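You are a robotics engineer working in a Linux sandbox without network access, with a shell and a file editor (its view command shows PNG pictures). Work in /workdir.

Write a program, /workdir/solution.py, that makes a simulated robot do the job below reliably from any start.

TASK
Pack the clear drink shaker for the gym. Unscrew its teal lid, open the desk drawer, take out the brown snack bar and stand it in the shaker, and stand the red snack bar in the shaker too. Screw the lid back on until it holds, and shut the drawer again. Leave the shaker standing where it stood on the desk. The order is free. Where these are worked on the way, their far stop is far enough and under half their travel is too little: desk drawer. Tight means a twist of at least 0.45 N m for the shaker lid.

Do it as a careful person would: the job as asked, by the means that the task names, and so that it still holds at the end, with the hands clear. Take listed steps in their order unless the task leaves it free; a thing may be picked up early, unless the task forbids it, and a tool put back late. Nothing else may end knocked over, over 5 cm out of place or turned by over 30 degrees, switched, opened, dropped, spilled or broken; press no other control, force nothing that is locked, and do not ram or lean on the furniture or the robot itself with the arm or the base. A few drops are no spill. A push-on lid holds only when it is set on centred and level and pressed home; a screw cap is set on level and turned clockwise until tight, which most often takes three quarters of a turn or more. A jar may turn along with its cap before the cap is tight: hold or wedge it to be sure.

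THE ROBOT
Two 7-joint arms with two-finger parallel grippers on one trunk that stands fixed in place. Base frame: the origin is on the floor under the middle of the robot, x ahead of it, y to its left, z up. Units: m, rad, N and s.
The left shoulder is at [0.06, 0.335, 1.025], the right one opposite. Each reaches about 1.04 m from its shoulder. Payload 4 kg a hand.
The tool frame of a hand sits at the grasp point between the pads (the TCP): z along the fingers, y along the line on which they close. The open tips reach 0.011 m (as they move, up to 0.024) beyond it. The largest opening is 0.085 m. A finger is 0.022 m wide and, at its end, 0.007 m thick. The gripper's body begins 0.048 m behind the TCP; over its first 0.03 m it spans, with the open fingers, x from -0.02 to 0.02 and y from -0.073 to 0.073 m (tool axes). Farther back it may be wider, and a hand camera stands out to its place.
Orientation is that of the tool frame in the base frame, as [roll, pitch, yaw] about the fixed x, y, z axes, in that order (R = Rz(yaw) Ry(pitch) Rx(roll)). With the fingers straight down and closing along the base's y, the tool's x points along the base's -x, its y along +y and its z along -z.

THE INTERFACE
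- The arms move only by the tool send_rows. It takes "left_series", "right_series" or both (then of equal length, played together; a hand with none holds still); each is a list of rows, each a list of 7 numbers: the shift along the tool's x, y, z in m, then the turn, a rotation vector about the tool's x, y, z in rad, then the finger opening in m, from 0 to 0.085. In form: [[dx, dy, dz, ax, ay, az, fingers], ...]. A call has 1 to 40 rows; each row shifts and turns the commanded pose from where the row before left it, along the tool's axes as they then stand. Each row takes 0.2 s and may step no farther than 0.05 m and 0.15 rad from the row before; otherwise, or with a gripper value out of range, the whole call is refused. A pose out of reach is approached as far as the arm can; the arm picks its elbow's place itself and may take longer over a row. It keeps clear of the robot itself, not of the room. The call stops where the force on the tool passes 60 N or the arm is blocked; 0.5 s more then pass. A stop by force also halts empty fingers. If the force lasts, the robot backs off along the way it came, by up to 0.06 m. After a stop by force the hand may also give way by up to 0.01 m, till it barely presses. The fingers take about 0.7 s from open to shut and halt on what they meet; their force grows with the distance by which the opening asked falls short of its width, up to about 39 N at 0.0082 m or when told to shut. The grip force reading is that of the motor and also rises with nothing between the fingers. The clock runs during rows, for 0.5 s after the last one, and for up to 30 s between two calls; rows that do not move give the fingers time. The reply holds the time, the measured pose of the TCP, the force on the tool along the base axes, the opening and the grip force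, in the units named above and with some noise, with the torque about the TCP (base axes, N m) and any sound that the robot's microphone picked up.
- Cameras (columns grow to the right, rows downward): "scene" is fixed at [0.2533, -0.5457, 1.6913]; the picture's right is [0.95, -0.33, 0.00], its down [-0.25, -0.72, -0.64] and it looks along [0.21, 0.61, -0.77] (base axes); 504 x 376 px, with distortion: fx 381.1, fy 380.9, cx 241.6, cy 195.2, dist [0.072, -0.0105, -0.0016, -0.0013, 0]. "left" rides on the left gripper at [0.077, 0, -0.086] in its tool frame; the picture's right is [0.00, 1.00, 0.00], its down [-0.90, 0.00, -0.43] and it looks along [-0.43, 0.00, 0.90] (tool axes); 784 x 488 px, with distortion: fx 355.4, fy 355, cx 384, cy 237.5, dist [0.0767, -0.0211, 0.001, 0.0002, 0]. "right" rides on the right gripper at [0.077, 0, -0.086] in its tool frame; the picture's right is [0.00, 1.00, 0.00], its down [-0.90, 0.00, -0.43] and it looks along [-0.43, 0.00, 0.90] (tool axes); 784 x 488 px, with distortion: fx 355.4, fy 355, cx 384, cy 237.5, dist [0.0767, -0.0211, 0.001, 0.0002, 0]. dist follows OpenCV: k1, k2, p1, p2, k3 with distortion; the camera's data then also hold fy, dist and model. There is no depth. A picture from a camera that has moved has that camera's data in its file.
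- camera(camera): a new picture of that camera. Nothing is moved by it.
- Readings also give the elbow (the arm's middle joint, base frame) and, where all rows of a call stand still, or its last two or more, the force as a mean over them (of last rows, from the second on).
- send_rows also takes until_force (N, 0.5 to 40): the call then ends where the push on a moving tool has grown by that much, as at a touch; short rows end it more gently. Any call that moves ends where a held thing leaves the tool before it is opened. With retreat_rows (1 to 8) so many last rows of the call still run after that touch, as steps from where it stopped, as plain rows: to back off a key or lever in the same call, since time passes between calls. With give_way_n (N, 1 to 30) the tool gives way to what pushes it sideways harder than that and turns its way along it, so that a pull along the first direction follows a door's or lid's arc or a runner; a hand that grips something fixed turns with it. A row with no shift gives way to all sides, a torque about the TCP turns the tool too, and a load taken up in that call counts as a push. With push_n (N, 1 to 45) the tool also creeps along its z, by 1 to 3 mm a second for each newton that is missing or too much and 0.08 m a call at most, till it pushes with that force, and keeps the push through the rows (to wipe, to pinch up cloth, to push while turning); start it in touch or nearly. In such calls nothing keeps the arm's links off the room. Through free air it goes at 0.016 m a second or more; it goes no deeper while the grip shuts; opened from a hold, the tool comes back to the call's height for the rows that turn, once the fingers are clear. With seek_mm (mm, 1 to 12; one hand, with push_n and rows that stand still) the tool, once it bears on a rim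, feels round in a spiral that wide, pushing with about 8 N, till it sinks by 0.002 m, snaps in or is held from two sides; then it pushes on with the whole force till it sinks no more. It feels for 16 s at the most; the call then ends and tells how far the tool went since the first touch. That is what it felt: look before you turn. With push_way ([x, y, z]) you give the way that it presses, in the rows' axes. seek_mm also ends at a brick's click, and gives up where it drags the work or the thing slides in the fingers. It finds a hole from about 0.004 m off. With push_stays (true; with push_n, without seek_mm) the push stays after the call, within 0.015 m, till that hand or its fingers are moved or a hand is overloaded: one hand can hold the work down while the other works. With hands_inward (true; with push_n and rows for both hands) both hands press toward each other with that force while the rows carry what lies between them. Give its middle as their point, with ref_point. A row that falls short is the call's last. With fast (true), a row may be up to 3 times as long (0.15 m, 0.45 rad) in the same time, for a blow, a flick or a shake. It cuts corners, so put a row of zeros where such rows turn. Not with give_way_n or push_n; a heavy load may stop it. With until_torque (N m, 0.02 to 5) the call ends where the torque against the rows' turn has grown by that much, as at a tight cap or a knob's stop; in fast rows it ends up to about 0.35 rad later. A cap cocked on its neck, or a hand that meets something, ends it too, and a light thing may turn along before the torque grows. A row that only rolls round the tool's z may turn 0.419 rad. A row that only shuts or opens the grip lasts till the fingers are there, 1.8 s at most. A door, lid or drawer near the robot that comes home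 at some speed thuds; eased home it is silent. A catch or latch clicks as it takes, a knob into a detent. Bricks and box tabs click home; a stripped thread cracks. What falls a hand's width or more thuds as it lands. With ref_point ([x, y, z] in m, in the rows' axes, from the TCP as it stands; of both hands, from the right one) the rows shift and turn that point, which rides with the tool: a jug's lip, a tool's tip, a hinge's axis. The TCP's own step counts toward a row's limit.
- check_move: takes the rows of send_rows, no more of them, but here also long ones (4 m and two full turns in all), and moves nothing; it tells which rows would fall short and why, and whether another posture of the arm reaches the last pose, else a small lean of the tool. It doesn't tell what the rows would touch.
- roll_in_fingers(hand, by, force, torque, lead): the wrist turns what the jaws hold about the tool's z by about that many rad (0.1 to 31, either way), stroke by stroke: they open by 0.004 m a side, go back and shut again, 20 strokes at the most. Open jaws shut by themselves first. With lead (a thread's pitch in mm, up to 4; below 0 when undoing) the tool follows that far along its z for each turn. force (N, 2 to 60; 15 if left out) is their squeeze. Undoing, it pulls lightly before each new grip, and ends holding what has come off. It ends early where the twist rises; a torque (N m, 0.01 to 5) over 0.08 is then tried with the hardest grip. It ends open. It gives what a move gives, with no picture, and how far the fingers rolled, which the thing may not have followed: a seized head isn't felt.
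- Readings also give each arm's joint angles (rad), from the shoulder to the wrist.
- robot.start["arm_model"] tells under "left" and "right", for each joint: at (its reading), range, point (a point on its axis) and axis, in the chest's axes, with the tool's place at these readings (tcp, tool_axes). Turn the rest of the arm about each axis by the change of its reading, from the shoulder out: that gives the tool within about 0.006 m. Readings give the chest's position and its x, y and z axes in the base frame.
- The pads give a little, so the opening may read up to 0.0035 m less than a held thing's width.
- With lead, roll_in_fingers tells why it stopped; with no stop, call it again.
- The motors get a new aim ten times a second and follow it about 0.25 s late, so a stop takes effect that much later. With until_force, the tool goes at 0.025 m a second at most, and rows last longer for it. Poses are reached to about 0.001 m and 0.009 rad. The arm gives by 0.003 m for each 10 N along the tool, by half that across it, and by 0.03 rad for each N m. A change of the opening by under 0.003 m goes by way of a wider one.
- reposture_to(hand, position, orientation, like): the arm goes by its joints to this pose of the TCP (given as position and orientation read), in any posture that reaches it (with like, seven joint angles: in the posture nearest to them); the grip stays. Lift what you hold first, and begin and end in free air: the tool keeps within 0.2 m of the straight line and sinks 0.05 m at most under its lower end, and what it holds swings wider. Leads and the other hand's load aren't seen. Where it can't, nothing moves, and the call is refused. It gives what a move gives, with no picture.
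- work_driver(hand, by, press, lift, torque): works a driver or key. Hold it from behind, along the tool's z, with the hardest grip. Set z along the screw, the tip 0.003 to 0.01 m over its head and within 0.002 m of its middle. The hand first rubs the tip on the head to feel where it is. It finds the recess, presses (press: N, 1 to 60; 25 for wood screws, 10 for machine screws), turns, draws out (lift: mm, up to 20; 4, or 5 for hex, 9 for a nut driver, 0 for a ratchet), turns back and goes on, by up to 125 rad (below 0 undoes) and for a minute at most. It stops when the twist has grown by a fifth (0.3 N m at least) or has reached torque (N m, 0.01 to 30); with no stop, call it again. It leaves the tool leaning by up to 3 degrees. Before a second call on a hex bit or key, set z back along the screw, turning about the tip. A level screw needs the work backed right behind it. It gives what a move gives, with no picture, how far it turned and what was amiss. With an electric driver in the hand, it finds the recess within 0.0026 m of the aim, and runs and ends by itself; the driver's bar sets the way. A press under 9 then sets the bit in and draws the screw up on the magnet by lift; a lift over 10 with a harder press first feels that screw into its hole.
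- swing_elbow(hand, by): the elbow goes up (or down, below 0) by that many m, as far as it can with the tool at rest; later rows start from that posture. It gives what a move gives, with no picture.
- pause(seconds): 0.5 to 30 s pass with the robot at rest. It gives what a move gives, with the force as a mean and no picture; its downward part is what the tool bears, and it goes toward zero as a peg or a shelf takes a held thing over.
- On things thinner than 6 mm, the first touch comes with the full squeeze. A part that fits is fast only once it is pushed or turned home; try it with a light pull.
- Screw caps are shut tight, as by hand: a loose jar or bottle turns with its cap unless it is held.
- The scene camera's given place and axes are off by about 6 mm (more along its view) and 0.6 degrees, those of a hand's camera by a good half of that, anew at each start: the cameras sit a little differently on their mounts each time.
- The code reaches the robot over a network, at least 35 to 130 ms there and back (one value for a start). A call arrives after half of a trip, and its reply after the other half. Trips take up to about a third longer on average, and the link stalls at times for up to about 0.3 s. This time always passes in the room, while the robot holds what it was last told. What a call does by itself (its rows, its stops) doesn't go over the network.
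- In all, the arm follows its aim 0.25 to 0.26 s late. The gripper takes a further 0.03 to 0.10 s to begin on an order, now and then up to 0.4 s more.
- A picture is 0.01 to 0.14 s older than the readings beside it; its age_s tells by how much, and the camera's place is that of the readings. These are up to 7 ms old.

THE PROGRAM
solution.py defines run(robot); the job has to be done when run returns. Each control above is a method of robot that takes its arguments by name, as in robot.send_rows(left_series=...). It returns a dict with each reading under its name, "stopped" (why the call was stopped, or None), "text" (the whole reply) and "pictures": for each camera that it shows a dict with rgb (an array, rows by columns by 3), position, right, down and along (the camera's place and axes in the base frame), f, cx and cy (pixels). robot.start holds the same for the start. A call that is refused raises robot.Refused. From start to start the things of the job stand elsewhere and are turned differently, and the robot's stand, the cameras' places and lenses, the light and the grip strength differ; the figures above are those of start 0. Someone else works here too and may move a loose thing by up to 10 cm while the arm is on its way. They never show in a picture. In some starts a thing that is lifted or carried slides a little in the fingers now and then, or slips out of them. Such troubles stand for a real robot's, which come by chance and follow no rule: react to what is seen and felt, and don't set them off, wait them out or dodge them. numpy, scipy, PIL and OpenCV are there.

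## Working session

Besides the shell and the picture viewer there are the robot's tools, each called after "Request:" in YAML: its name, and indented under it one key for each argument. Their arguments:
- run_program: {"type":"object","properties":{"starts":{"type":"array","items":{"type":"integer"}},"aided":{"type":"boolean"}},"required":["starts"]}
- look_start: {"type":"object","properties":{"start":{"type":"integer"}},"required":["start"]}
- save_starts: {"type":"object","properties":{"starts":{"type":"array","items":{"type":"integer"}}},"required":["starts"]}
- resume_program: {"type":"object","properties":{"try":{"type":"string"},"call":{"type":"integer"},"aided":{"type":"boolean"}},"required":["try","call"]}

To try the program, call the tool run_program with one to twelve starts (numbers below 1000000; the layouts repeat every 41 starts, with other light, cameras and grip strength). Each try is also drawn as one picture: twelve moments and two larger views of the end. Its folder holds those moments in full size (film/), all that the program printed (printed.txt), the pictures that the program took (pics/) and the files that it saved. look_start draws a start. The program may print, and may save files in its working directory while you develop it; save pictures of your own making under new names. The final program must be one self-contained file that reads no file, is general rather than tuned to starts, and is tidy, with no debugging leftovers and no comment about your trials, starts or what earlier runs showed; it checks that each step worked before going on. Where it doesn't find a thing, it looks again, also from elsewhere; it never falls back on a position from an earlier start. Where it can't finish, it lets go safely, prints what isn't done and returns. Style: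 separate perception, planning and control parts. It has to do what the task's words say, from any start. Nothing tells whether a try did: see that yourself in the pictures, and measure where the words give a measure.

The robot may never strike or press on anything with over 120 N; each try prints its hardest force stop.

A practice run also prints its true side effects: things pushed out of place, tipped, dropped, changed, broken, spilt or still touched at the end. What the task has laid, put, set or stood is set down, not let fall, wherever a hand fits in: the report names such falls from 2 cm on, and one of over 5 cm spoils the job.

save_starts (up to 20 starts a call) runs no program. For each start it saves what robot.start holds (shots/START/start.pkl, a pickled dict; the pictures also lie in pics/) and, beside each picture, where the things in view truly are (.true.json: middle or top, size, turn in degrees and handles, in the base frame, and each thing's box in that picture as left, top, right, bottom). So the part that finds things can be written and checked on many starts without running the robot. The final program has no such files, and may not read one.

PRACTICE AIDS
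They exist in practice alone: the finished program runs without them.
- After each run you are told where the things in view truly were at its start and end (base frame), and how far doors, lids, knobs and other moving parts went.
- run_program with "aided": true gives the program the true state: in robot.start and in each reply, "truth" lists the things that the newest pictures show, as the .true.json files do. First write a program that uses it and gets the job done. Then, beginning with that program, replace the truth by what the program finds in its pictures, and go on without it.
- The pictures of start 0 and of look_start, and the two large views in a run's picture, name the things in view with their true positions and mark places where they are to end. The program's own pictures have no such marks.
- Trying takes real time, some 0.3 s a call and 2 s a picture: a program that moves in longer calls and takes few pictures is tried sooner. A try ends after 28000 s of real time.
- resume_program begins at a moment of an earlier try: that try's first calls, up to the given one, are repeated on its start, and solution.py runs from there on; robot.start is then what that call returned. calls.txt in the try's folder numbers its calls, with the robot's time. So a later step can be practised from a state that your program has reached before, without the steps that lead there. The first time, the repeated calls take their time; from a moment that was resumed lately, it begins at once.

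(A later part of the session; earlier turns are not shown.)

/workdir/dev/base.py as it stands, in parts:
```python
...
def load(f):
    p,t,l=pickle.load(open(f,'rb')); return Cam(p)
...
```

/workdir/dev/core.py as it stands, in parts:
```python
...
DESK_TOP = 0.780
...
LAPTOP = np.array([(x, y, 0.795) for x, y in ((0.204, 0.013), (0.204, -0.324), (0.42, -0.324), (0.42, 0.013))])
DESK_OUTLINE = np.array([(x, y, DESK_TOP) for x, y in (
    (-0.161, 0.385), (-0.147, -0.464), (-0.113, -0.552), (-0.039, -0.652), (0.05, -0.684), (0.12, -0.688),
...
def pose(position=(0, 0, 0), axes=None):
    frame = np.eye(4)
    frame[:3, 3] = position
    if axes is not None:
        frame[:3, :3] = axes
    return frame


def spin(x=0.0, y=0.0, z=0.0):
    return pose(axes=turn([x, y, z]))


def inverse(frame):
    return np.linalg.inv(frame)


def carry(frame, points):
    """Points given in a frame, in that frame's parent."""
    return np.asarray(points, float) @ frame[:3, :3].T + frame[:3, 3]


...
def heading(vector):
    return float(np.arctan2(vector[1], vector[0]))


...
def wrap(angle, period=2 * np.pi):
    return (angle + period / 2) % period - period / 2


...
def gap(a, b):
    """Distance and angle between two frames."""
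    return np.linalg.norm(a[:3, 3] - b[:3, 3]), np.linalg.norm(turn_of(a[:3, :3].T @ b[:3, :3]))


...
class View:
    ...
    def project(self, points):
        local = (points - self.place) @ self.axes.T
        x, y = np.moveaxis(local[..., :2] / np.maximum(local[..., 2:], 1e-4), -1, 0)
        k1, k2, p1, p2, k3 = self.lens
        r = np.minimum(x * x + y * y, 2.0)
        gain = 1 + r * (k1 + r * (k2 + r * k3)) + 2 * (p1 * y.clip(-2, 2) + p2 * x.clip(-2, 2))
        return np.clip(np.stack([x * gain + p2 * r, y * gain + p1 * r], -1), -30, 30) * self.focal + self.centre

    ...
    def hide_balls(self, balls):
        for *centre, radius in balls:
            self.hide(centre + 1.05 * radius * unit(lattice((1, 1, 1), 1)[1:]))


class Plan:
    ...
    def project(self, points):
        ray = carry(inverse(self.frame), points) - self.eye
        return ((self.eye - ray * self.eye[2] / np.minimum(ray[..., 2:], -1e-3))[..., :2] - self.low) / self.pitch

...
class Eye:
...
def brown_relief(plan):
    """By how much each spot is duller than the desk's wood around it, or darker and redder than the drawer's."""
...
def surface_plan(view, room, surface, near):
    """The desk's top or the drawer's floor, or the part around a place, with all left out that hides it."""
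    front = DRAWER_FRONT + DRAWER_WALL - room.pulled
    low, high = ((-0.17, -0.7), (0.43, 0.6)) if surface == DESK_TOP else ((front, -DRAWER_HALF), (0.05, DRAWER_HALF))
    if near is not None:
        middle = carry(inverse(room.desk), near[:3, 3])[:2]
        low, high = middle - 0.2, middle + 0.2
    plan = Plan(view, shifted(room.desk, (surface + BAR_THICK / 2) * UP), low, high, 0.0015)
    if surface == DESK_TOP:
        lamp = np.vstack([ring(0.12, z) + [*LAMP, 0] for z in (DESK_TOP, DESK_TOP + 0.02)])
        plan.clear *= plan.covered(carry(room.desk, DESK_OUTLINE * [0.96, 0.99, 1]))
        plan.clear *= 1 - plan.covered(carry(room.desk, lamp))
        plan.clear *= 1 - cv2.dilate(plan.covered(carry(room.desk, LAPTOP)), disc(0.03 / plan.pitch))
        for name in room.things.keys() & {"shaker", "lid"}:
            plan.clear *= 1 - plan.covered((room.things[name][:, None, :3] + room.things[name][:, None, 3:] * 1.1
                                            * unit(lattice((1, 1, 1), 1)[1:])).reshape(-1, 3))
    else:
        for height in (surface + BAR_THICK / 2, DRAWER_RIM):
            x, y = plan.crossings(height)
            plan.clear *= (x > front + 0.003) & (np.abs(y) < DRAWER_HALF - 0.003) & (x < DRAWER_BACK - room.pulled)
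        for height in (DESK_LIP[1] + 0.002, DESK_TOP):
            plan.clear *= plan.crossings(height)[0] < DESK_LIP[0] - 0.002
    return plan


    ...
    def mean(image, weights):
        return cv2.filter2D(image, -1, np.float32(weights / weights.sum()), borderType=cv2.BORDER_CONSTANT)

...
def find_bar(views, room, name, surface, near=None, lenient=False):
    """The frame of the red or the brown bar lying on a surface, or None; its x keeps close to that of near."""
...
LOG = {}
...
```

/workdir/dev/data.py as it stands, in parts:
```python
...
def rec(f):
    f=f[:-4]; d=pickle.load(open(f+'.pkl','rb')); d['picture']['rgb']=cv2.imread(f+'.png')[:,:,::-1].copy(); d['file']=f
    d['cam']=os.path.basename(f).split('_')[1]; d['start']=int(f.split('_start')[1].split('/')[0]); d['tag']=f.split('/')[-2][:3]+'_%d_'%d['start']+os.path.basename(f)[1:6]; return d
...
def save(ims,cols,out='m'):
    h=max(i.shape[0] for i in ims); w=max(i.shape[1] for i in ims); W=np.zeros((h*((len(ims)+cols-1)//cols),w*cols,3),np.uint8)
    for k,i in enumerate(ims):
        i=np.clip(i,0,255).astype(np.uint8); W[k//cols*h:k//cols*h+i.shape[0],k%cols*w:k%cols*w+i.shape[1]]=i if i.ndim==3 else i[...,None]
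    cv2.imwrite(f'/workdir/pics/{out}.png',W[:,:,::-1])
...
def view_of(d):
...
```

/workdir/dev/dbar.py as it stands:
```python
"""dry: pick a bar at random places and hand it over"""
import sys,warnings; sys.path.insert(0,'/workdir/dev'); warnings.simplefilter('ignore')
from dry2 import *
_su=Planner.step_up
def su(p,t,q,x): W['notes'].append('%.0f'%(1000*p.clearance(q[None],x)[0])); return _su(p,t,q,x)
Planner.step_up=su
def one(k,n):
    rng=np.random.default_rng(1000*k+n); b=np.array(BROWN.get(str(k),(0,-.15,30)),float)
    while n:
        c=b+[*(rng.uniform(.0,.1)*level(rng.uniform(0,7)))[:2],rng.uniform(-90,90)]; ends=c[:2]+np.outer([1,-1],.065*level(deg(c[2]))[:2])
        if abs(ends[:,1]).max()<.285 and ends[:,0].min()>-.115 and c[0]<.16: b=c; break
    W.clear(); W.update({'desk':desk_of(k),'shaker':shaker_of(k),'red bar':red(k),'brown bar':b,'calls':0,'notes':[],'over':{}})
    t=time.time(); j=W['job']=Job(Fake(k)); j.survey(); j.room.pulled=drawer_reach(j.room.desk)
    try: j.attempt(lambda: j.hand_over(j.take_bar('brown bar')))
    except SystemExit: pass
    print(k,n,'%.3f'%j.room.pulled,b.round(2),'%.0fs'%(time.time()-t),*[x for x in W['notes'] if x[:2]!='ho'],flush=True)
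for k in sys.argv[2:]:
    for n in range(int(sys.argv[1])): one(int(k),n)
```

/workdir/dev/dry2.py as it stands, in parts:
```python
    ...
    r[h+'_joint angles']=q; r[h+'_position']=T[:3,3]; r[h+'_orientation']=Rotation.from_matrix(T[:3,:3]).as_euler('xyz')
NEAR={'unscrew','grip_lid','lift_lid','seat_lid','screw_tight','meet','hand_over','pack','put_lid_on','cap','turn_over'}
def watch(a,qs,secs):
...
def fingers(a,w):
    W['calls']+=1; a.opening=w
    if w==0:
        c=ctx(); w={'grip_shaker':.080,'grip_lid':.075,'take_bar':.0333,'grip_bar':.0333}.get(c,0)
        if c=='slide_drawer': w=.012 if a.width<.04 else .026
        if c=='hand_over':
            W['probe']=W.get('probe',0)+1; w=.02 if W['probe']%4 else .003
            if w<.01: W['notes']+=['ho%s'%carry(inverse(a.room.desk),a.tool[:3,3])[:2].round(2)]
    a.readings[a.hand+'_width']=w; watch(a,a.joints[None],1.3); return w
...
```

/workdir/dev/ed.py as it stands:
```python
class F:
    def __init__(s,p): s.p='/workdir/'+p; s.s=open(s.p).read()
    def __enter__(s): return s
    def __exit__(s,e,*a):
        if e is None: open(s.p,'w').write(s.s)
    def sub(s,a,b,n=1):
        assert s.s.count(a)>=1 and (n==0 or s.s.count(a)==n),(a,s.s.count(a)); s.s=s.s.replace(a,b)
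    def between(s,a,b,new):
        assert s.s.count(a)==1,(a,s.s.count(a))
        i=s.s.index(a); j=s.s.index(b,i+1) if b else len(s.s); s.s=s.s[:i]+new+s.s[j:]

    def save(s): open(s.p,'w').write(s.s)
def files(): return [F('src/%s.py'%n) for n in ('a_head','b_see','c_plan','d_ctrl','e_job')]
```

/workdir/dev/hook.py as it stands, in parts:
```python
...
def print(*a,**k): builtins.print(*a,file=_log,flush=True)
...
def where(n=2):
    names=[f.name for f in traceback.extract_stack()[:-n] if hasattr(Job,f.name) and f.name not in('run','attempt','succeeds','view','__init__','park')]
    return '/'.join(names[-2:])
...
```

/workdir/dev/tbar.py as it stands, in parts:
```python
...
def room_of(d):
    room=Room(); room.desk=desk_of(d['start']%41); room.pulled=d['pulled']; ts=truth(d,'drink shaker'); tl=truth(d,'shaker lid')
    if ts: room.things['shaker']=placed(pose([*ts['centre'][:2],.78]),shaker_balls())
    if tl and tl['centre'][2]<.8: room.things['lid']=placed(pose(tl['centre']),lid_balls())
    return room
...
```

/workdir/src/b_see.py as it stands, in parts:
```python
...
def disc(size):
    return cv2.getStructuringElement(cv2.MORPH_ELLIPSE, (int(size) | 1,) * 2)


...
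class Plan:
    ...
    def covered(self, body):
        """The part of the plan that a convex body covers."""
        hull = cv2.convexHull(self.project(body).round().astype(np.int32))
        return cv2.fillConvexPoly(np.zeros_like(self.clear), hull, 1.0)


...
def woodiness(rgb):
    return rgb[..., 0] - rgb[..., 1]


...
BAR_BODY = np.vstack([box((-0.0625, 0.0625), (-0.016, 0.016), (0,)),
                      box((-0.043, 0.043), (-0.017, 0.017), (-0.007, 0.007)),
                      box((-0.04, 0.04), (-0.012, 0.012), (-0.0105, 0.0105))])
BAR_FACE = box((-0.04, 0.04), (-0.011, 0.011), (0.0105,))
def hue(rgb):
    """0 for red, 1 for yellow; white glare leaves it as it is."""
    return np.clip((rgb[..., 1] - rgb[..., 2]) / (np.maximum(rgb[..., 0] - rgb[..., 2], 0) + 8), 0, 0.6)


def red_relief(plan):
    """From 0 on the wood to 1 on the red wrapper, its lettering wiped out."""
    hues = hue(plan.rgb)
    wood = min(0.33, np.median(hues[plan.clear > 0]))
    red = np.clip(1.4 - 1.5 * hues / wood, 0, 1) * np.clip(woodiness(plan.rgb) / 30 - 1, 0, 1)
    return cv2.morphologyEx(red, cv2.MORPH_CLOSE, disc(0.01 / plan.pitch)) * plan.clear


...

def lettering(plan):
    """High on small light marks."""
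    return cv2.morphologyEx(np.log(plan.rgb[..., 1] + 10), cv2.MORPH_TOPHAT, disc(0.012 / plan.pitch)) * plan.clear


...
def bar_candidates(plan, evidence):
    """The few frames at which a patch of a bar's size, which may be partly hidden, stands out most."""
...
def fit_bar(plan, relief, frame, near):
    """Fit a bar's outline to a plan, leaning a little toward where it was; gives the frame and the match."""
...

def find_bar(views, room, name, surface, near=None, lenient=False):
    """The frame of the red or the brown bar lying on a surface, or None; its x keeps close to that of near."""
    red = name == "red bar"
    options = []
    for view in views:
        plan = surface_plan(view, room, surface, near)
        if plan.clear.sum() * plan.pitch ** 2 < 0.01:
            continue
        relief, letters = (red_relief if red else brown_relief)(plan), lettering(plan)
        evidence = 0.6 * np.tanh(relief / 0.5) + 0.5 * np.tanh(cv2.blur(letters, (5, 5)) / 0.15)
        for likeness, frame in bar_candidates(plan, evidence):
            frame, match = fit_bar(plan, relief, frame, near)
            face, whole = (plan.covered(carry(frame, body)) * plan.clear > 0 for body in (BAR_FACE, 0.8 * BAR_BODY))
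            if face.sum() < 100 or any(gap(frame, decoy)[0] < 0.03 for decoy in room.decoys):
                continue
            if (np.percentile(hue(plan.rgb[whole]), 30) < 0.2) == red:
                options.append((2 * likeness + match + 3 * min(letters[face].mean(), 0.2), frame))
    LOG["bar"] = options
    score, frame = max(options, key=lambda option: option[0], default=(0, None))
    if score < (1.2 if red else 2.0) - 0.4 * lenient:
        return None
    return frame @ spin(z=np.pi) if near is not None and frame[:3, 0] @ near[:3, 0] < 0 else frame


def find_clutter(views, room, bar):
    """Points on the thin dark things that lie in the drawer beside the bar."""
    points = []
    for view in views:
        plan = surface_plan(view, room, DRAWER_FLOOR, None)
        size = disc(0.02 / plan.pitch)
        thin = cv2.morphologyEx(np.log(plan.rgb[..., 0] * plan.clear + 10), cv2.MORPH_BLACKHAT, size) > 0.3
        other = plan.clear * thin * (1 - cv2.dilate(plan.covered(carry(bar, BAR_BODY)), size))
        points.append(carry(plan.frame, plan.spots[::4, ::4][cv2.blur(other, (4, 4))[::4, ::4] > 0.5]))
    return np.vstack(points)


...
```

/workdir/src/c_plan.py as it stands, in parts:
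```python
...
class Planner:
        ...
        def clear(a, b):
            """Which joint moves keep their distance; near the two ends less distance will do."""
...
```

```bash
cd /workdir; ./build; cd dev; sed -i "s/'meet','hand_over','pack'/'meet','hand_over','feel_for_fin','pack'/; s/if c=='hand_over':/if c=='feel_for_fin':/" dry2.py; (python3 dbar.py 5 10 > /tmp/db1.txt 2>&1 &) ; timeout 400 python3 dbar.py 5 20; cat /tmp/db1.txt
```

```text
20 0 0.242 [ 0.07 -0.13 90.  ] 5s drag
20 1 0.242 [  0.07  -0.14 172.85] 2s 21 24 20 19 18 22 26
20 2 0.242 [  0.15  -0.12 141.18] 4s drag 16 24 19 24 20 19 22 22
20 3 0.242 [  0.03  -0.13 155.62] 2s 21 26 24 25 24
20 4 0.242 [ 0.05 -0.2   3.02] 2s 21 25 23 22 25 28
```

```bash
cd /workdir/dev; cat data.py; cat fd2.py | head -40; python3 -c "
import pickle,collections
S=pickle.load(open('set054.pkl','rb'))
print(collections.Counter((s['name'],s['kind'],s['down'],s['vis']>.6,s['dist']<.62) for s in S))
print(S[0])"
```

```text
import sys,pickle,glob,json,time,os; sys.path.insert(0,'/workdir/dev')
from core import *
np.set_printoptions(precision=4, suppress=True, linewidth=200)
def rec(f):
    f=f[:-4]; d=pickle.load(open(f+'.pkl','rb')); d['picture']['rgb']=cv2.imread(f+'.png')[:,:,::-1].copy(); d['file']=f
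    d['cam']=os.path.basename(f).split('_')[1]; d['start']=int(f.split('_start')[1].split('/')[0]); d['tag']=f.split('/')[-2][:3]+'_%d_'%d['start']+os.path.basename(f)[1:6]; return d
def files(pat,runs='0[1-9]*'): return sorted(glob.glob(f'/workdir/runs/{runs}_start*/v*{pat}.png'))
def start_of(k): return pickle.load(open(f'/workdir/shots/{k}/start.pkl','rb'))
def tool_of(r,h): return pose(r[h+'_position'],Rotation.from_euler('xyz',r[h+'_orientation']).as_matrix())
def save(ims,cols,out='m'):
    h=max(i.shape[0] for i in ims); w=max(i.shape[1] for i in ims); W=np.zeros((h*((len(ims)+cols-1)//cols),w*cols,3),np.uint8)
    for k,i in enumerate(ims):
        i=np.clip(i,0,255).astype(np.uint8); W[k//cols*h:k//cols*h+i.shape[0],k%cols*w:k%cols*w+i.shape[1]]=i if i.ndim==3 else i[...,None]
    cv2.imwrite(f'/workdir/pics/{out}.png',W[:,:,::-1])
_eyes={}
def view_of(d):
    if d['cam']=='scene': return View(d['picture'])
    key=(d['start'],d['cam'])
    if key not in _eyes:
        cache=f'/workdir/dev/cache/{key[0]}_{key[1]}.pkl'; e=Eye()
        if os.path.exists(cache): e.correction,e.match=pickle.load(open(cache,'rb'))
        else:
            for f in sorted(glob.glob(os.path.dirname(d['file'])+f'/v*_{d["cam"]}_*.png'))[:3]:
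                x=rec(f); e.view(x['picture'],x['tool'],x['width'])
            os.makedirs('/workdir/dev/cache',exist_ok=True); pickle.dump((e.correction,e.match),open(cache,'wb'))
        e.calibrate=lambda *a:None; _eyes[key]=e
    return _eyes[key].view(d['picture'],d['tool'],d['width'])
def truth(d,name,pred=lambda t:True):
    return next((t for t in d['truth'] or [] if t['name']==name and pred(t)),None)
from tbar import *
from t3 import red
def bars_of(d):
    """brown and red bar truth in an experiment view"""
    out={}; log=open(os.path.dirname(d['file'])+'/log.txt').read().split('\n'); n=int(os.path.basename(d['file'])[1:].split('_')[0]); redrun=False; last=None
    for l in log:
        w=l.split()
        if w and w[0].isdigit() and int(w[0])>n: break
        if l.startswith('== drop red'): redrun=True
        if l.startswith('DROPPED brown'): last=eval(l[l.index('{'):])['centre']
    R=red(d['start']%41)[:3,3]
    for t in d['truth']:
        if t['name']=='snack bar':
            isred=np.linalg.norm(np.subtract(t['centre'],last))>.02 if redrun else np.linalg.norm(t['centre']-R)<.02
            out['red bar' if isred else 'brown bar']=t
    return out,redrun
if __name__=='__main__':
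    S=[]
    for f in files('',sys.argv[1]):
        d=rec(f)
        if d['desk'] is None or d['pulled']<.1 or d['thing'] or d['other_thing']: continue
        B,redrun=bars_of(d); name='red bar' if redrun else 'brown bar'; t=B.get(name)
        if not t: continue
        z=t['centre'][2]; kind='desk' if abs(z-.79)<.01 else 'floor' if z<.66 else 'book' if z<.68 else None
        if kind is None: continue
        sf=.78 if kind=='desk' else .646; v=view_of(d); v.hide_balls(d['other']); room=room_of(d)
        if d['cam']=='scene': v.hide_balls(d['own'])
        T=pose(t['centre'],turn([0,0,deg(t['yaw'])])); p=surface_plan(v,room,sf,T); c=p.covered(carry(T,BAR_BODY)); vis=(c*p.clear).sum()/max(1,c.sum())
        S.append(dict(file=f,name=name,kind=kind,down=t['tilt']>90,T=T,vis=vis,view=f.split('-')[-1].split('_',0)[0][:-4],dist=np.linalg.norm(v.place-T[:3,3])))
    pickle.dump(S,open(f'/workdir/dev/set{sys.argv[1]}.pkl','wb'))
    import collections; print(collections.Counter((s['name'][0],s['kind'],s['down'],s['view'][-9:]) for s in S if s['vis']>.6))
Counter({('brown bar', 'book', True, np.True_, np.True_): 65, ('brown bar', 'floor', False, np.True_, np.True_): 43, ('brown bar', 'desk', True, np.True_, np.True_): 41, ('brown bar', 'desk', True, np.True_, np.False_): 37, ('red bar', 'book', True, np.True_, np.True_): 37, ('brown bar', 'book', False, np.True_, np.True_): 28, ('brown bar', 'desk', False, np.True_, np.True_): 26, ('brown bar', 'desk', False, np.True_, np.False_): 21, ('red bar', 'desk', False, np.True_, np.False_): 11, ('brown bar', 'desk', True, np.False_, np.False_): 10, ('red bar', 'desk', False, np.True_, np.True_): 8, ('brown bar', 'floor', False, np.False_, np.False_): 8, ('brown bar', 'desk', False, np.False_, np.False_): 6, ('brown bar', 'book', True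, np.False_, np.True_): 5, ('brown bar', 'floor', False, np.False_, np.True_): 5, ('brown bar', 'floor', False, np.True_, np.False_): 5, ('red bar', 'book', True, np.False_, np.True_): 3, ('brown bar', 'book', False, np.False_, np.True_): 2, ('red bar', 'desk', False, np.False_, np.False_): 1, ('brown bar', 'desk', True, np.False_, np.True_): 1})
{'file': '/workdir/runs/054_start287/v051_right_drawer_views-view_from.png', 'name': 'brown bar', 'kind': 'floor', 'down': False, 'T': array([[-0.98162718,  0.190809  ,  0.        ,  0.644     ],
       [-0.190809  , -0.98162718, -0.        , -0.182     ],
       [-0.        ,  0.        ,  1.        ,  0.656     ],
       [ 0.        ,  0.        ,  0.        ,  1.        ]]), 'vis': np.float32(1.0), 'view': 'view_from', 'dist': np.float64(0.4841520571921734)}
```

```bash
cd /workdir/dev; cat /tmp/db1.txt; cat > ev54.py <<'EOF'
from tbar import *
import multiprocessing as mp, collections
S=[s for s in pickle.load(open('set054.pkl','rb')) if s['vis']>.6]
def one(s):
    d=rec(s['file']); v=view_of(d); v.hide_balls(d['other'])
    if d['cam']=='scene': v.hide_balls(d['own'])
    room=room_of(d); sf=.78 if s['kind']=='desk' else .646; close='close_in' in s['file']
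    near=s['T']@pose([.004,.003,0])@spin(z=.05) if close else None
    if near is not None: near[2,3]=sf+.0105
    find_bar([v],room,s['name'],sf,near); o=LOG['bar']
    def err(F):
        E=inverse(s['T'])@F; return [*(E[:2,3]*1000),np.degrees(wrap(heading(E[:3,0]),np.pi))]
    good=[x for x in o if (np.abs(err(x[1]))<(35,22,25)).all()]; bad=[x for x in o if not any(x is g for g in good)]
    g=max(good,key=lambda x:x[0],default=None)
    return close,g[0] if g else 0,max([x[0] for x in bad],default=0),*(err(g[1]) if g else [np.nan]*3)
if __name__=='__main__':
    cv2.setNumThreads(1)
    if len(sys.argv)>1: S=[s for s in S if s['kind'] in sys.argv[1]]
    R=mp.Pool(2).map(one,S,4); G=collections.defaultdict(list); pickle.dump((S,R),open('/tmp/ev54.pkl','wb'))
    for s,r in zip(S,R): G[s['name'][0],s['kind'],'down' if s['down'] else 'up','close' if r[0] else 'near' if s['dist']<.62 else 'far'].append(r[1:])
    for k in sorted(G):
        a=np.array(G[k],float); print(*k,len(a),'good',np.percentile(a[:,0],[10,50,90]).round(2),'bad',np.percentile(a[:,1],[50,90,100]).round(2),'wins %.2f'%(a[:,0]>a[:,1]).mean(),'err90',np.nanpercentile(np.abs(a[:,2:]),90,axis=0).round(0) if (a[:,0]>0).any() else '')
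EOF
time python3 ev54.py
```

```text
10 0 0.220 [   0.13   -0.19 -126.  ] 16s drag 14 17 20 18 16 22 25 20 21
10 1 0.220 [   0.11   -0.26 -155.07] 18s FAIL <lambda>: no hand reaches the brown bar @<lambda>/tb/take_bar/drag_bar
10 2 0.220 [   0.12   -0.13 -117.1 ] 21s drag drag 19 25 21
10 3 0.220 [   0.11   -0.21 -159.87] 2s 6 16 20 20 21 16 20 22 23 21
10 4 0.220 [   0.09   -0.12 -133.28] 3s 11 21 23 18 22 20 20 21 19
b book down close 28 good [0.   0.   1.77] bad [1.61 1.97 2.34] wins 0.14 err90 [19. 11. 21.]
b book down near 37 good [0. 0. 0.] bad [1.38 1.67 1.81] wins 0.00 err90 [28. 14. 22.]
b book up close 12 good [0.   1.86 2.1 ] bad [1.86 2.05 2.08] wins 0.50 err90 [20. 13. 11.]
b book up near 16 good [0.   0.   1.71] bad [1.68 1.95 2.18] wins 0.06 err90 [21. 18. 14.]
b desk down close 14 good [1.63 1.71 2.07] bad [1.25 1.57 1.6 ] wins 1.00 err90 [1. 1. 1.]
b desk down far 37 good [0.   0.   1.44] bad [1.16 1.73 2.02] wins 0.32 err90 [ 6. 15. 15.]
b desk down near 27 good [0.   0.   1.81] bad [1.42 1.82 1.93] wins 0.44 err90 [3. 8. 7.]
b desk up close 10 good [2.28 2.59 3.01] bad [1.47 1.98 1.99] wins 1.00 err90 [4. 3. 3.]
b desk up far 21 good [0.   1.56 2.57] bad [1.35 1.74 1.86] wins 0.52 err90 [15. 10. 10.]
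b desk up near 16 good [0.   2.35 2.64] bad [1.4  1.72 1.83] wins 0.75 err90 [4. 6. 4.]
b floor up close 23 good [2.   2.47 2.96] bad [1.62 2.1  2.21] wins 1.00 err90 [13.  4.  3.]
b floor up far 5 good [0.55 1.5  1.97] bad [1.6  1.7  1.74] wins 0.40 err90 [17. 18. 17.]
b floor up near 20 good [1.58 2.23 2.98] bad [1.5  1.75 2.06] wins 0.90 err90 [14. 10.  9.]
r book down close 16 good [2.02 2.62 2.94] bad [1.34 1.6  1.72] wins 1.00 err90 [17.  1.  1.]
r book down near 21 good [2.25 2.36 2.43] bad [1.36 1.85 1.91] wins 1.00 err90 [15. 12.  2.]
r desk up close 8 good [2.5  3.11 3.31] bad [1.89 1.97 1.99] wins 1.00 err90 [2. 1. 2.]
r desk up far 11 good [1.57 1.91 2.64] bad [1.17 1.64 1.72] wins 0.91 err90 [19. 13.  7.]
real	0m55.833s
user	1m47.455s
sys	0m2.590s
```

```bash
cd /workdir/dev; cat > fd4.py <<'EOF'
from tbar import *
S=[s for s in pickle.load(open('set054.pkl','rb')) if s['vis']>.6 and s['kind']==sys.argv[1] and s['name'][0]=='b' and s['dist']<.62]
ims=[]
for s in S[::max(1,len(S)//14)][:14]:
    d=rec(s['file']); p=surface_plan(view_of(d),room_of(d),.78 if s['kind']=='desk' else .646,s['T']); c=np.s_[40:-40,40:-40]; R,G,B=np.moveaxis(p.rgb[c],-1,0)
    ims+=[p.rgb[c]*1.5,brown_relief(p)[c]*200,np.log((R+10)/(G+10))*300+50]
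save(ims,6)
EOF
python3 fd4.py book
```

```text
(no output)
```

View /workdir/pics/m.png

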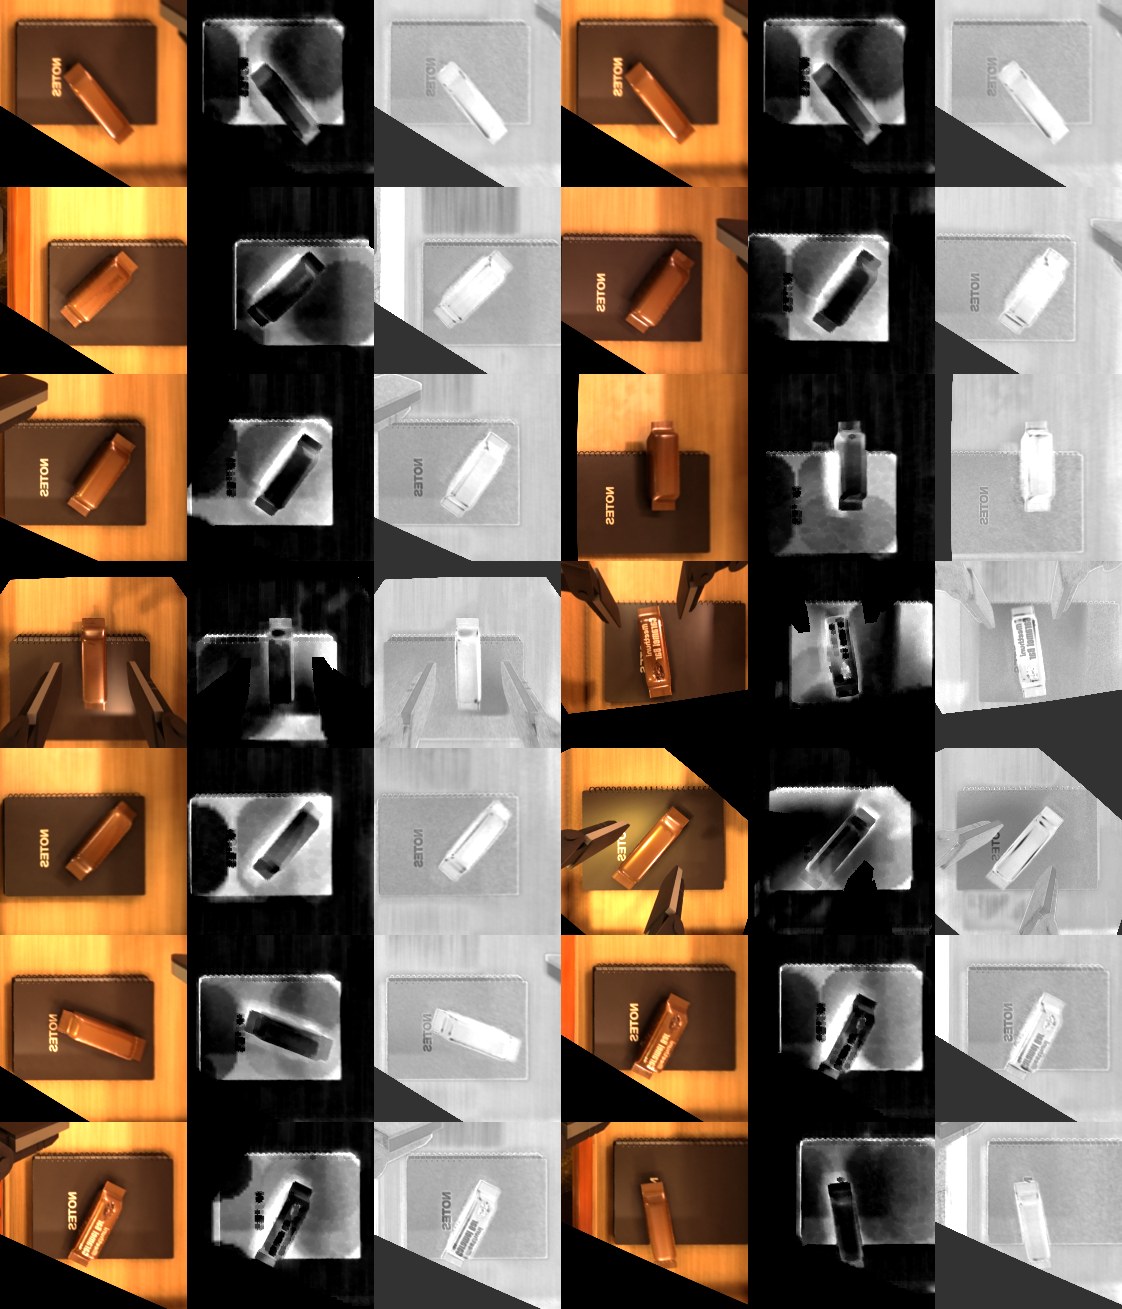

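```bash
cd /workdir/dev; cp -r ../src ../src_bak8; cat > e40.py <<'EOF'
from ed import *
a,b,c,d,e=files()
b.between('def red_relief(plan):','def lettering(plan):','''def red_reliefs(plan):
    """From 0 on the wood to 1 on the red wrapper, its lettering wiped out."""
    hues = hue(plan.rgb)
    wood = min(0.33, np.median(hues[plan.clear > 0]))
    red = np.clip(1.4 - 1.5 * hues / wood, 0, 1) * np.clip(woodiness(plan.rgb) / 30 - 1, 0, 1)
    yield cv2.morphologyEx(red, cv2.MORPH_CLOSE, disc(0.01 / plan.pitch)) * plan.clear


def brown_reliefs(plan):
    """By how much each spot is duller than the desk's wood around it; in the drawer, how much darker, and redder."""
    red, green = plan.rgb[..., 0] + 10, plan.rgb[..., 1] + 10
    tones = [-np.log(green) - 2 * hue(plan.rgb), 4 * np.log(red / green)]
    for tone in [4 * (green - 5) / red] if plan.frame[2, 3] > DESK_TOP else tones:
        tone = cv2.morphologyEx(tone, cv2.MORPH_CLOSE, disc(0.007 / plan.pitch))
        coarse = cv2.blur(np.where(plan.clear > 0, tone, tone.max()), (3, 3))[::3, ::3]
        ground = cv2.morphologyEx(coarse, cv2.MORPH_OPEN, disc(0.03 / plan.pitch))
        yield (tone - cv2.resize(ground, None, fx=3, fy=3)[:len(tone), :tone.shape[1]]).clip(0) * plan.clear


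''')
b.between('def find_bar(views','def find_clutter(','''def bar_sights(plan, red):
    """Scores and frames of what looks like the red or the brown bar in a plan."""
    letters = lettering(plan)
    for relief in (red_reliefs if red else brown_reliefs)(plan):
        evidence = 0.6 * np.tanh(relief / 0.5) + 0.5 * np.tanh(cv2.blur(letters, (5, 5)) / 0.15)
        for likeness, frame in bar_candidates(plan, evidence):
            frame, match = fit_bar(plan, relief, frame, plan.near)
            face, whole = (plan.covered(carry(frame, body)) * plan.clear > 0 for body in (BAR_FACE, 0.8 * BAR_BODY))
            if face.sum() >= 100 and (np.percentile(hue(plan.rgb[whole]), 30) < 0.2) == red:
                yield 2 * likeness + match + 3 * min(letters[face].mean(), 0.2), frame


def find_bar(views, room, name, surface, near=None, lenient=False):
    """The frame of the red or the brown bar lying on a surface, or None; its x keeps close to that of near."""
    red = name == "red bar"
    plans = [surface_plan(view, room, surface, near) for view in views]
    options = [(score, frame) for plan in plans if plan.clear.sum() * plan.pitch ** 2 > 0.01
               for score, frame in bar_sights(plan, red, near)
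               if all(gap(frame, decoy)[0] > 0.03 for decoy in room.decoys)]
    LOG["bar"] = options
    score, frame = max(options, key=lambda option: option[0], default=(0, None))
    if score < (1.2 if red else 2.0) - 0.4 * lenient:
        return None
    return frame @ spin(z=np.pi) if near is not None and frame[:3, 0] @ near[:3, 0] < 0 else frame


''')
b.sub('def bar_sights(plan, red):','def bar_sights(plan, red, near):'); b.sub('plan.near','near')
b.save()
EOF
python3 e40.py; cd ..; ./build; grep -n "def lettering\|def find_clutter" src/b_see.py; cd dev; python3 ev54.py book,floor
```

```text
456:def lettering(plan):
555:def find_clutter(views, room, bar):
b book down close 28 good [1.94 2.38 2.86] bad [1.76 2.14 2.34] wins 0.93 err90 [31.  2.  2.]
b book down near 37 good [1.86 2.03 2.21] bad [1.5  1.78 2.05] wins 0.95 err90 [13. 15.  2.]
b book up close 12 good [2.9  3.1  3.21] bad [2.17 2.52 2.53] wins 1.00 err90 [11.  3.  0.]
b book up near 16 good [2.69 2.77 2.94] bad [1.76 2.14 2.19] wins 1.00 err90 [12. 14.  3.]
b floor up close 23 good [2.18 2.47 2.96] bad [1.62 2.1  2.35] wins 1.00 err90 [11.  3.  4.]
b floor up far 5 good [0.55 1.5  1.97] bad [1.63 1.7  1.74] wins 0.40 err90 [17. 18. 17.]
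b floor up near 20 good [1.86 2.32 2.98] bad [1.58 1.89 2.06] wins 0.95 err90 [8. 9. 5.]
r book down close 16 good [2.02 2.62 2.94] bad [1.34 1.6  1.72] wins 1.00 err90 [17.  1.  1.]
r book down near 21 good [2.25 2.36 2.43] bad [1.36 1.85 1.91] wins 1.00 err90 [15. 12.  2.]
```

```bash
cd /workdir/dev; time python3 tb2.py '0[34]*' 8
```

```text
red far 318 missed 3 of 266 bad 38 p50 [6.2 3.1 2.3] p90 [18.7 19.2  8. ]
    033_30_014_r [  0.6   1.5  -3.9  13.9 -25.2]
    033_30_016_r [  0.6   1.6 -15.6  30.1 -35.3]
    035_34_013_l [  1.    1.4 -14.6  21.3  -3.7]
    035_34_015_l [  1.    1.4 -15.1  24.3  -5.6]
    035_34_109_l [  1.    1.3 -15.6  23.4  -4.7]
    035_34_127_l [  1.    1.4 -11.5  22.1  -4.2]
    035_37_014_r [  0.5   1.3  -8.    1.6 -40.6]
    035_37_016_r [  0.5   1.3  -8.    3.2 -40.6]
red close 94 missed 0 of 94 bad 3 p50 [1.5 0.6 0.3] p90 [5.7 1.5 1.2]
    035_35_119_l [ 1.   2.  18.4 -0.1  1.6]
    037_106_114_l [ 1.   2.5 30.1 10.4  7.1]
    042_117_116_l [ 1.   2.1 20.1  0.5  0.8]
brown far 88 missed 8 of 72 bad 0 p50 [2.5 1.6 1. ] p90 [8.9 4.  3.5]
brown close 104 missed 1 of 103 bad 6 p50 [1.9 1.3 0.7] p90 [8.4 4.5 2.8]
    035_39_197_r [ 1.   2.3  9.4 -7.5  8.4]
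    037_101_263_l [ 0.9  2.  13.9 -9.   3.8]
    043_121_194_r [  1.    2.4   7.4 -13.2  -2.1]
    043_121_196_r [ 1.   2.2  5.4 -7.   7.3]
    043_123_218_l [ 1.   2.4 13.6  3.4  0.5]
    043_123_220_l [  1.    2.4   5.1 -11.4   1.6]
real	2m42.552s
user	5m8.814s
sys	0m10.331s
```

```bash
cd /workdir/dev; cat > fd5.py <<'EOF'
from tbar import *
S=[s for s in pickle.load(open('set054.pkl','rb')) if s['vis']>.6 and s['kind']=='desk' and s['name'][0]=='b' and s['dist']<.62 and 'close_in' not in s['file'] and s['down']]
ims=[]
for s in S[::max(1,len(S)//6)][:6]:
    d=rec(s['file']); v=view_of(d); v.hide_balls(d['other']); p=surface_plan(v,room_of(d),.78,None)
    im=(p.rgb*(.5+.5*p.clear[...,None])).astype(np.uint8).copy()
    for sc,F in bar_sights(p,False,None):
        h=cv2.convexHull(p.project(carry(F,BAR_BODY)).astype(np.int32)); cv2.polylines(im,[h],True,(0,255,255),1); cv2.putText(im,'%.1f'%sc,tuple(int(x) for x in h[0,0]),0,.6,(255,255,255),2)
    ims+=[cv2.resize(x,None,fx=.7,fy=.7,interpolation=cv2.INTER_AREA) for x in (im,np.dstack([next(brown_reliefs(p))*400]*3))]
save(ims,6)
EOF
python3 fd5.py
```

```text
(no output)
```

View /workdir/pics/m.png

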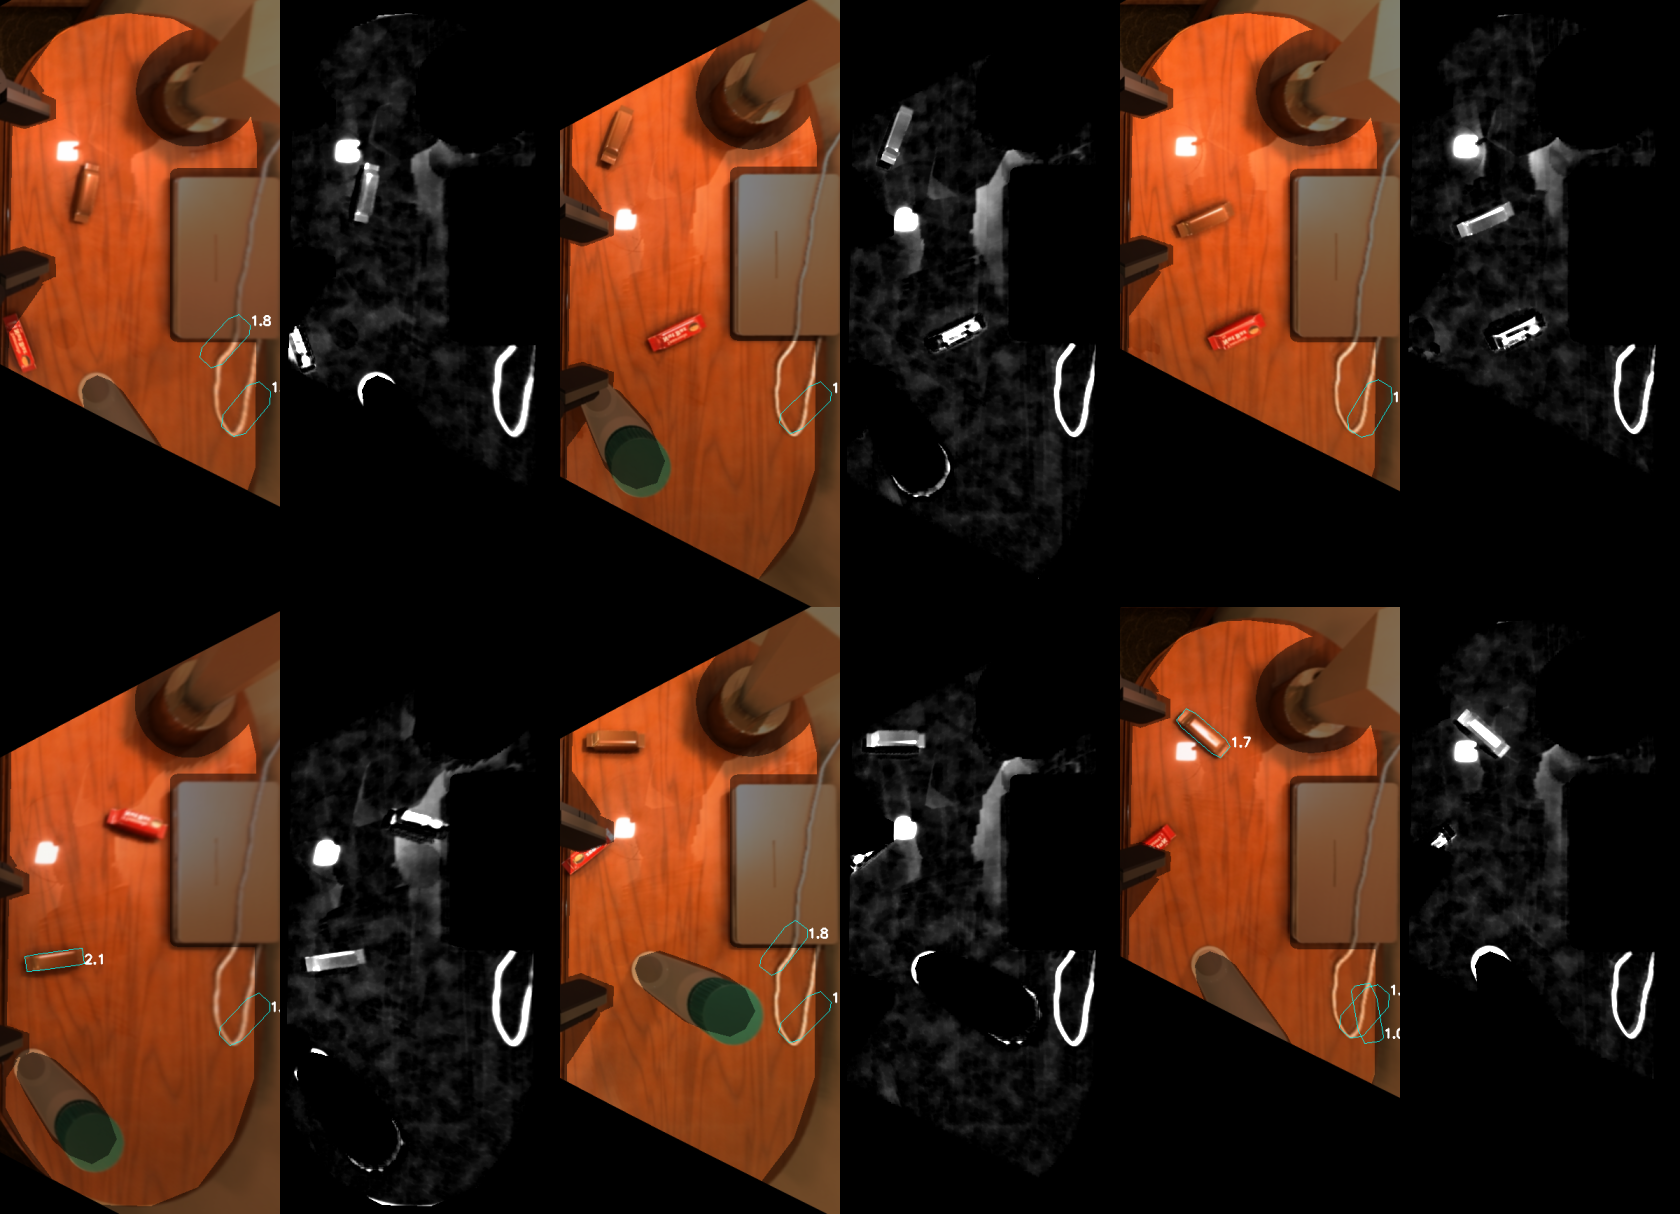

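```bash
cd /workdir/dev; cat > e41.py <<'EOF'
from ed import *
a,b,c,d,e=files()
a.sub('''DESK_OUTLINE =''','''CORD = np.array([(x, y, 0.785) for x in (0.28, 0.42) for y in (0.0, 0.23)])
DESK_OUTLINE =''')
b.sub('''        plan.clear *= 1 - cv2.dilate(plan.covered(carry(room.desk, LAPTOP)), disc(0.03 / plan.pitch))
''','''        for outline in (LAPTOP, CORD):
            plan.clear *= 1 - cv2.dilate(plan.covered(carry(room.desk, outline)), disc(0.03 / plan.pitch))
''')
b.sub('[4 * (green - 5) / red]','[9 * (green - 5) / red]')
b.sub('[:, None, 3:] * 1.1','[:, None, 3:] * 1.4')
a.save(); b.save()
EOF
python3 e41.py; cd ..; ./build; cd dev; python3 ev54.py desk; python3 fd5.py
```

```text
b desk down close 14 good [1.95 1.99 2.46] bad [1.5  1.69 1.71] wins 1.00 err90 [1. 1. 1.]
b desk down far 37 good [0.   1.41 1.72] bad [1.15 1.55 2.28] wins 0.65 err90 [14. 13. 12.]
b desk down near 27 good [0.86 1.8  2.14] bad [1.15 1.48 1.75] wins 0.89 err90 [3. 6. 2.]
b desk up close 10 good [2.48 2.81 3.32] bad [1.71 2.14 2.15] wins 1.00 err90 [4. 3. 3.]
b desk up far 21 good [1.29 1.77 2.9 ] bad [1.31 1.7  1.8 ] wins 0.76 err90 [ 9. 10. 11.]
b desk up near 16 good [0.73 2.5  2.92] bad [1.3  1.64 1.76] wins 0.81 err90 [7. 7. 8.]
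r desk up close 8 good [2.5  3.11 3.31] bad [1.89 1.97 1.99] wins 1.00 err90 [2. 1. 2.]
r desk up far 11 good [1.57 1.92 2.64] bad [1.24 1.64 1.72] wins 0.91 err90 [19. 13.  7.]
```

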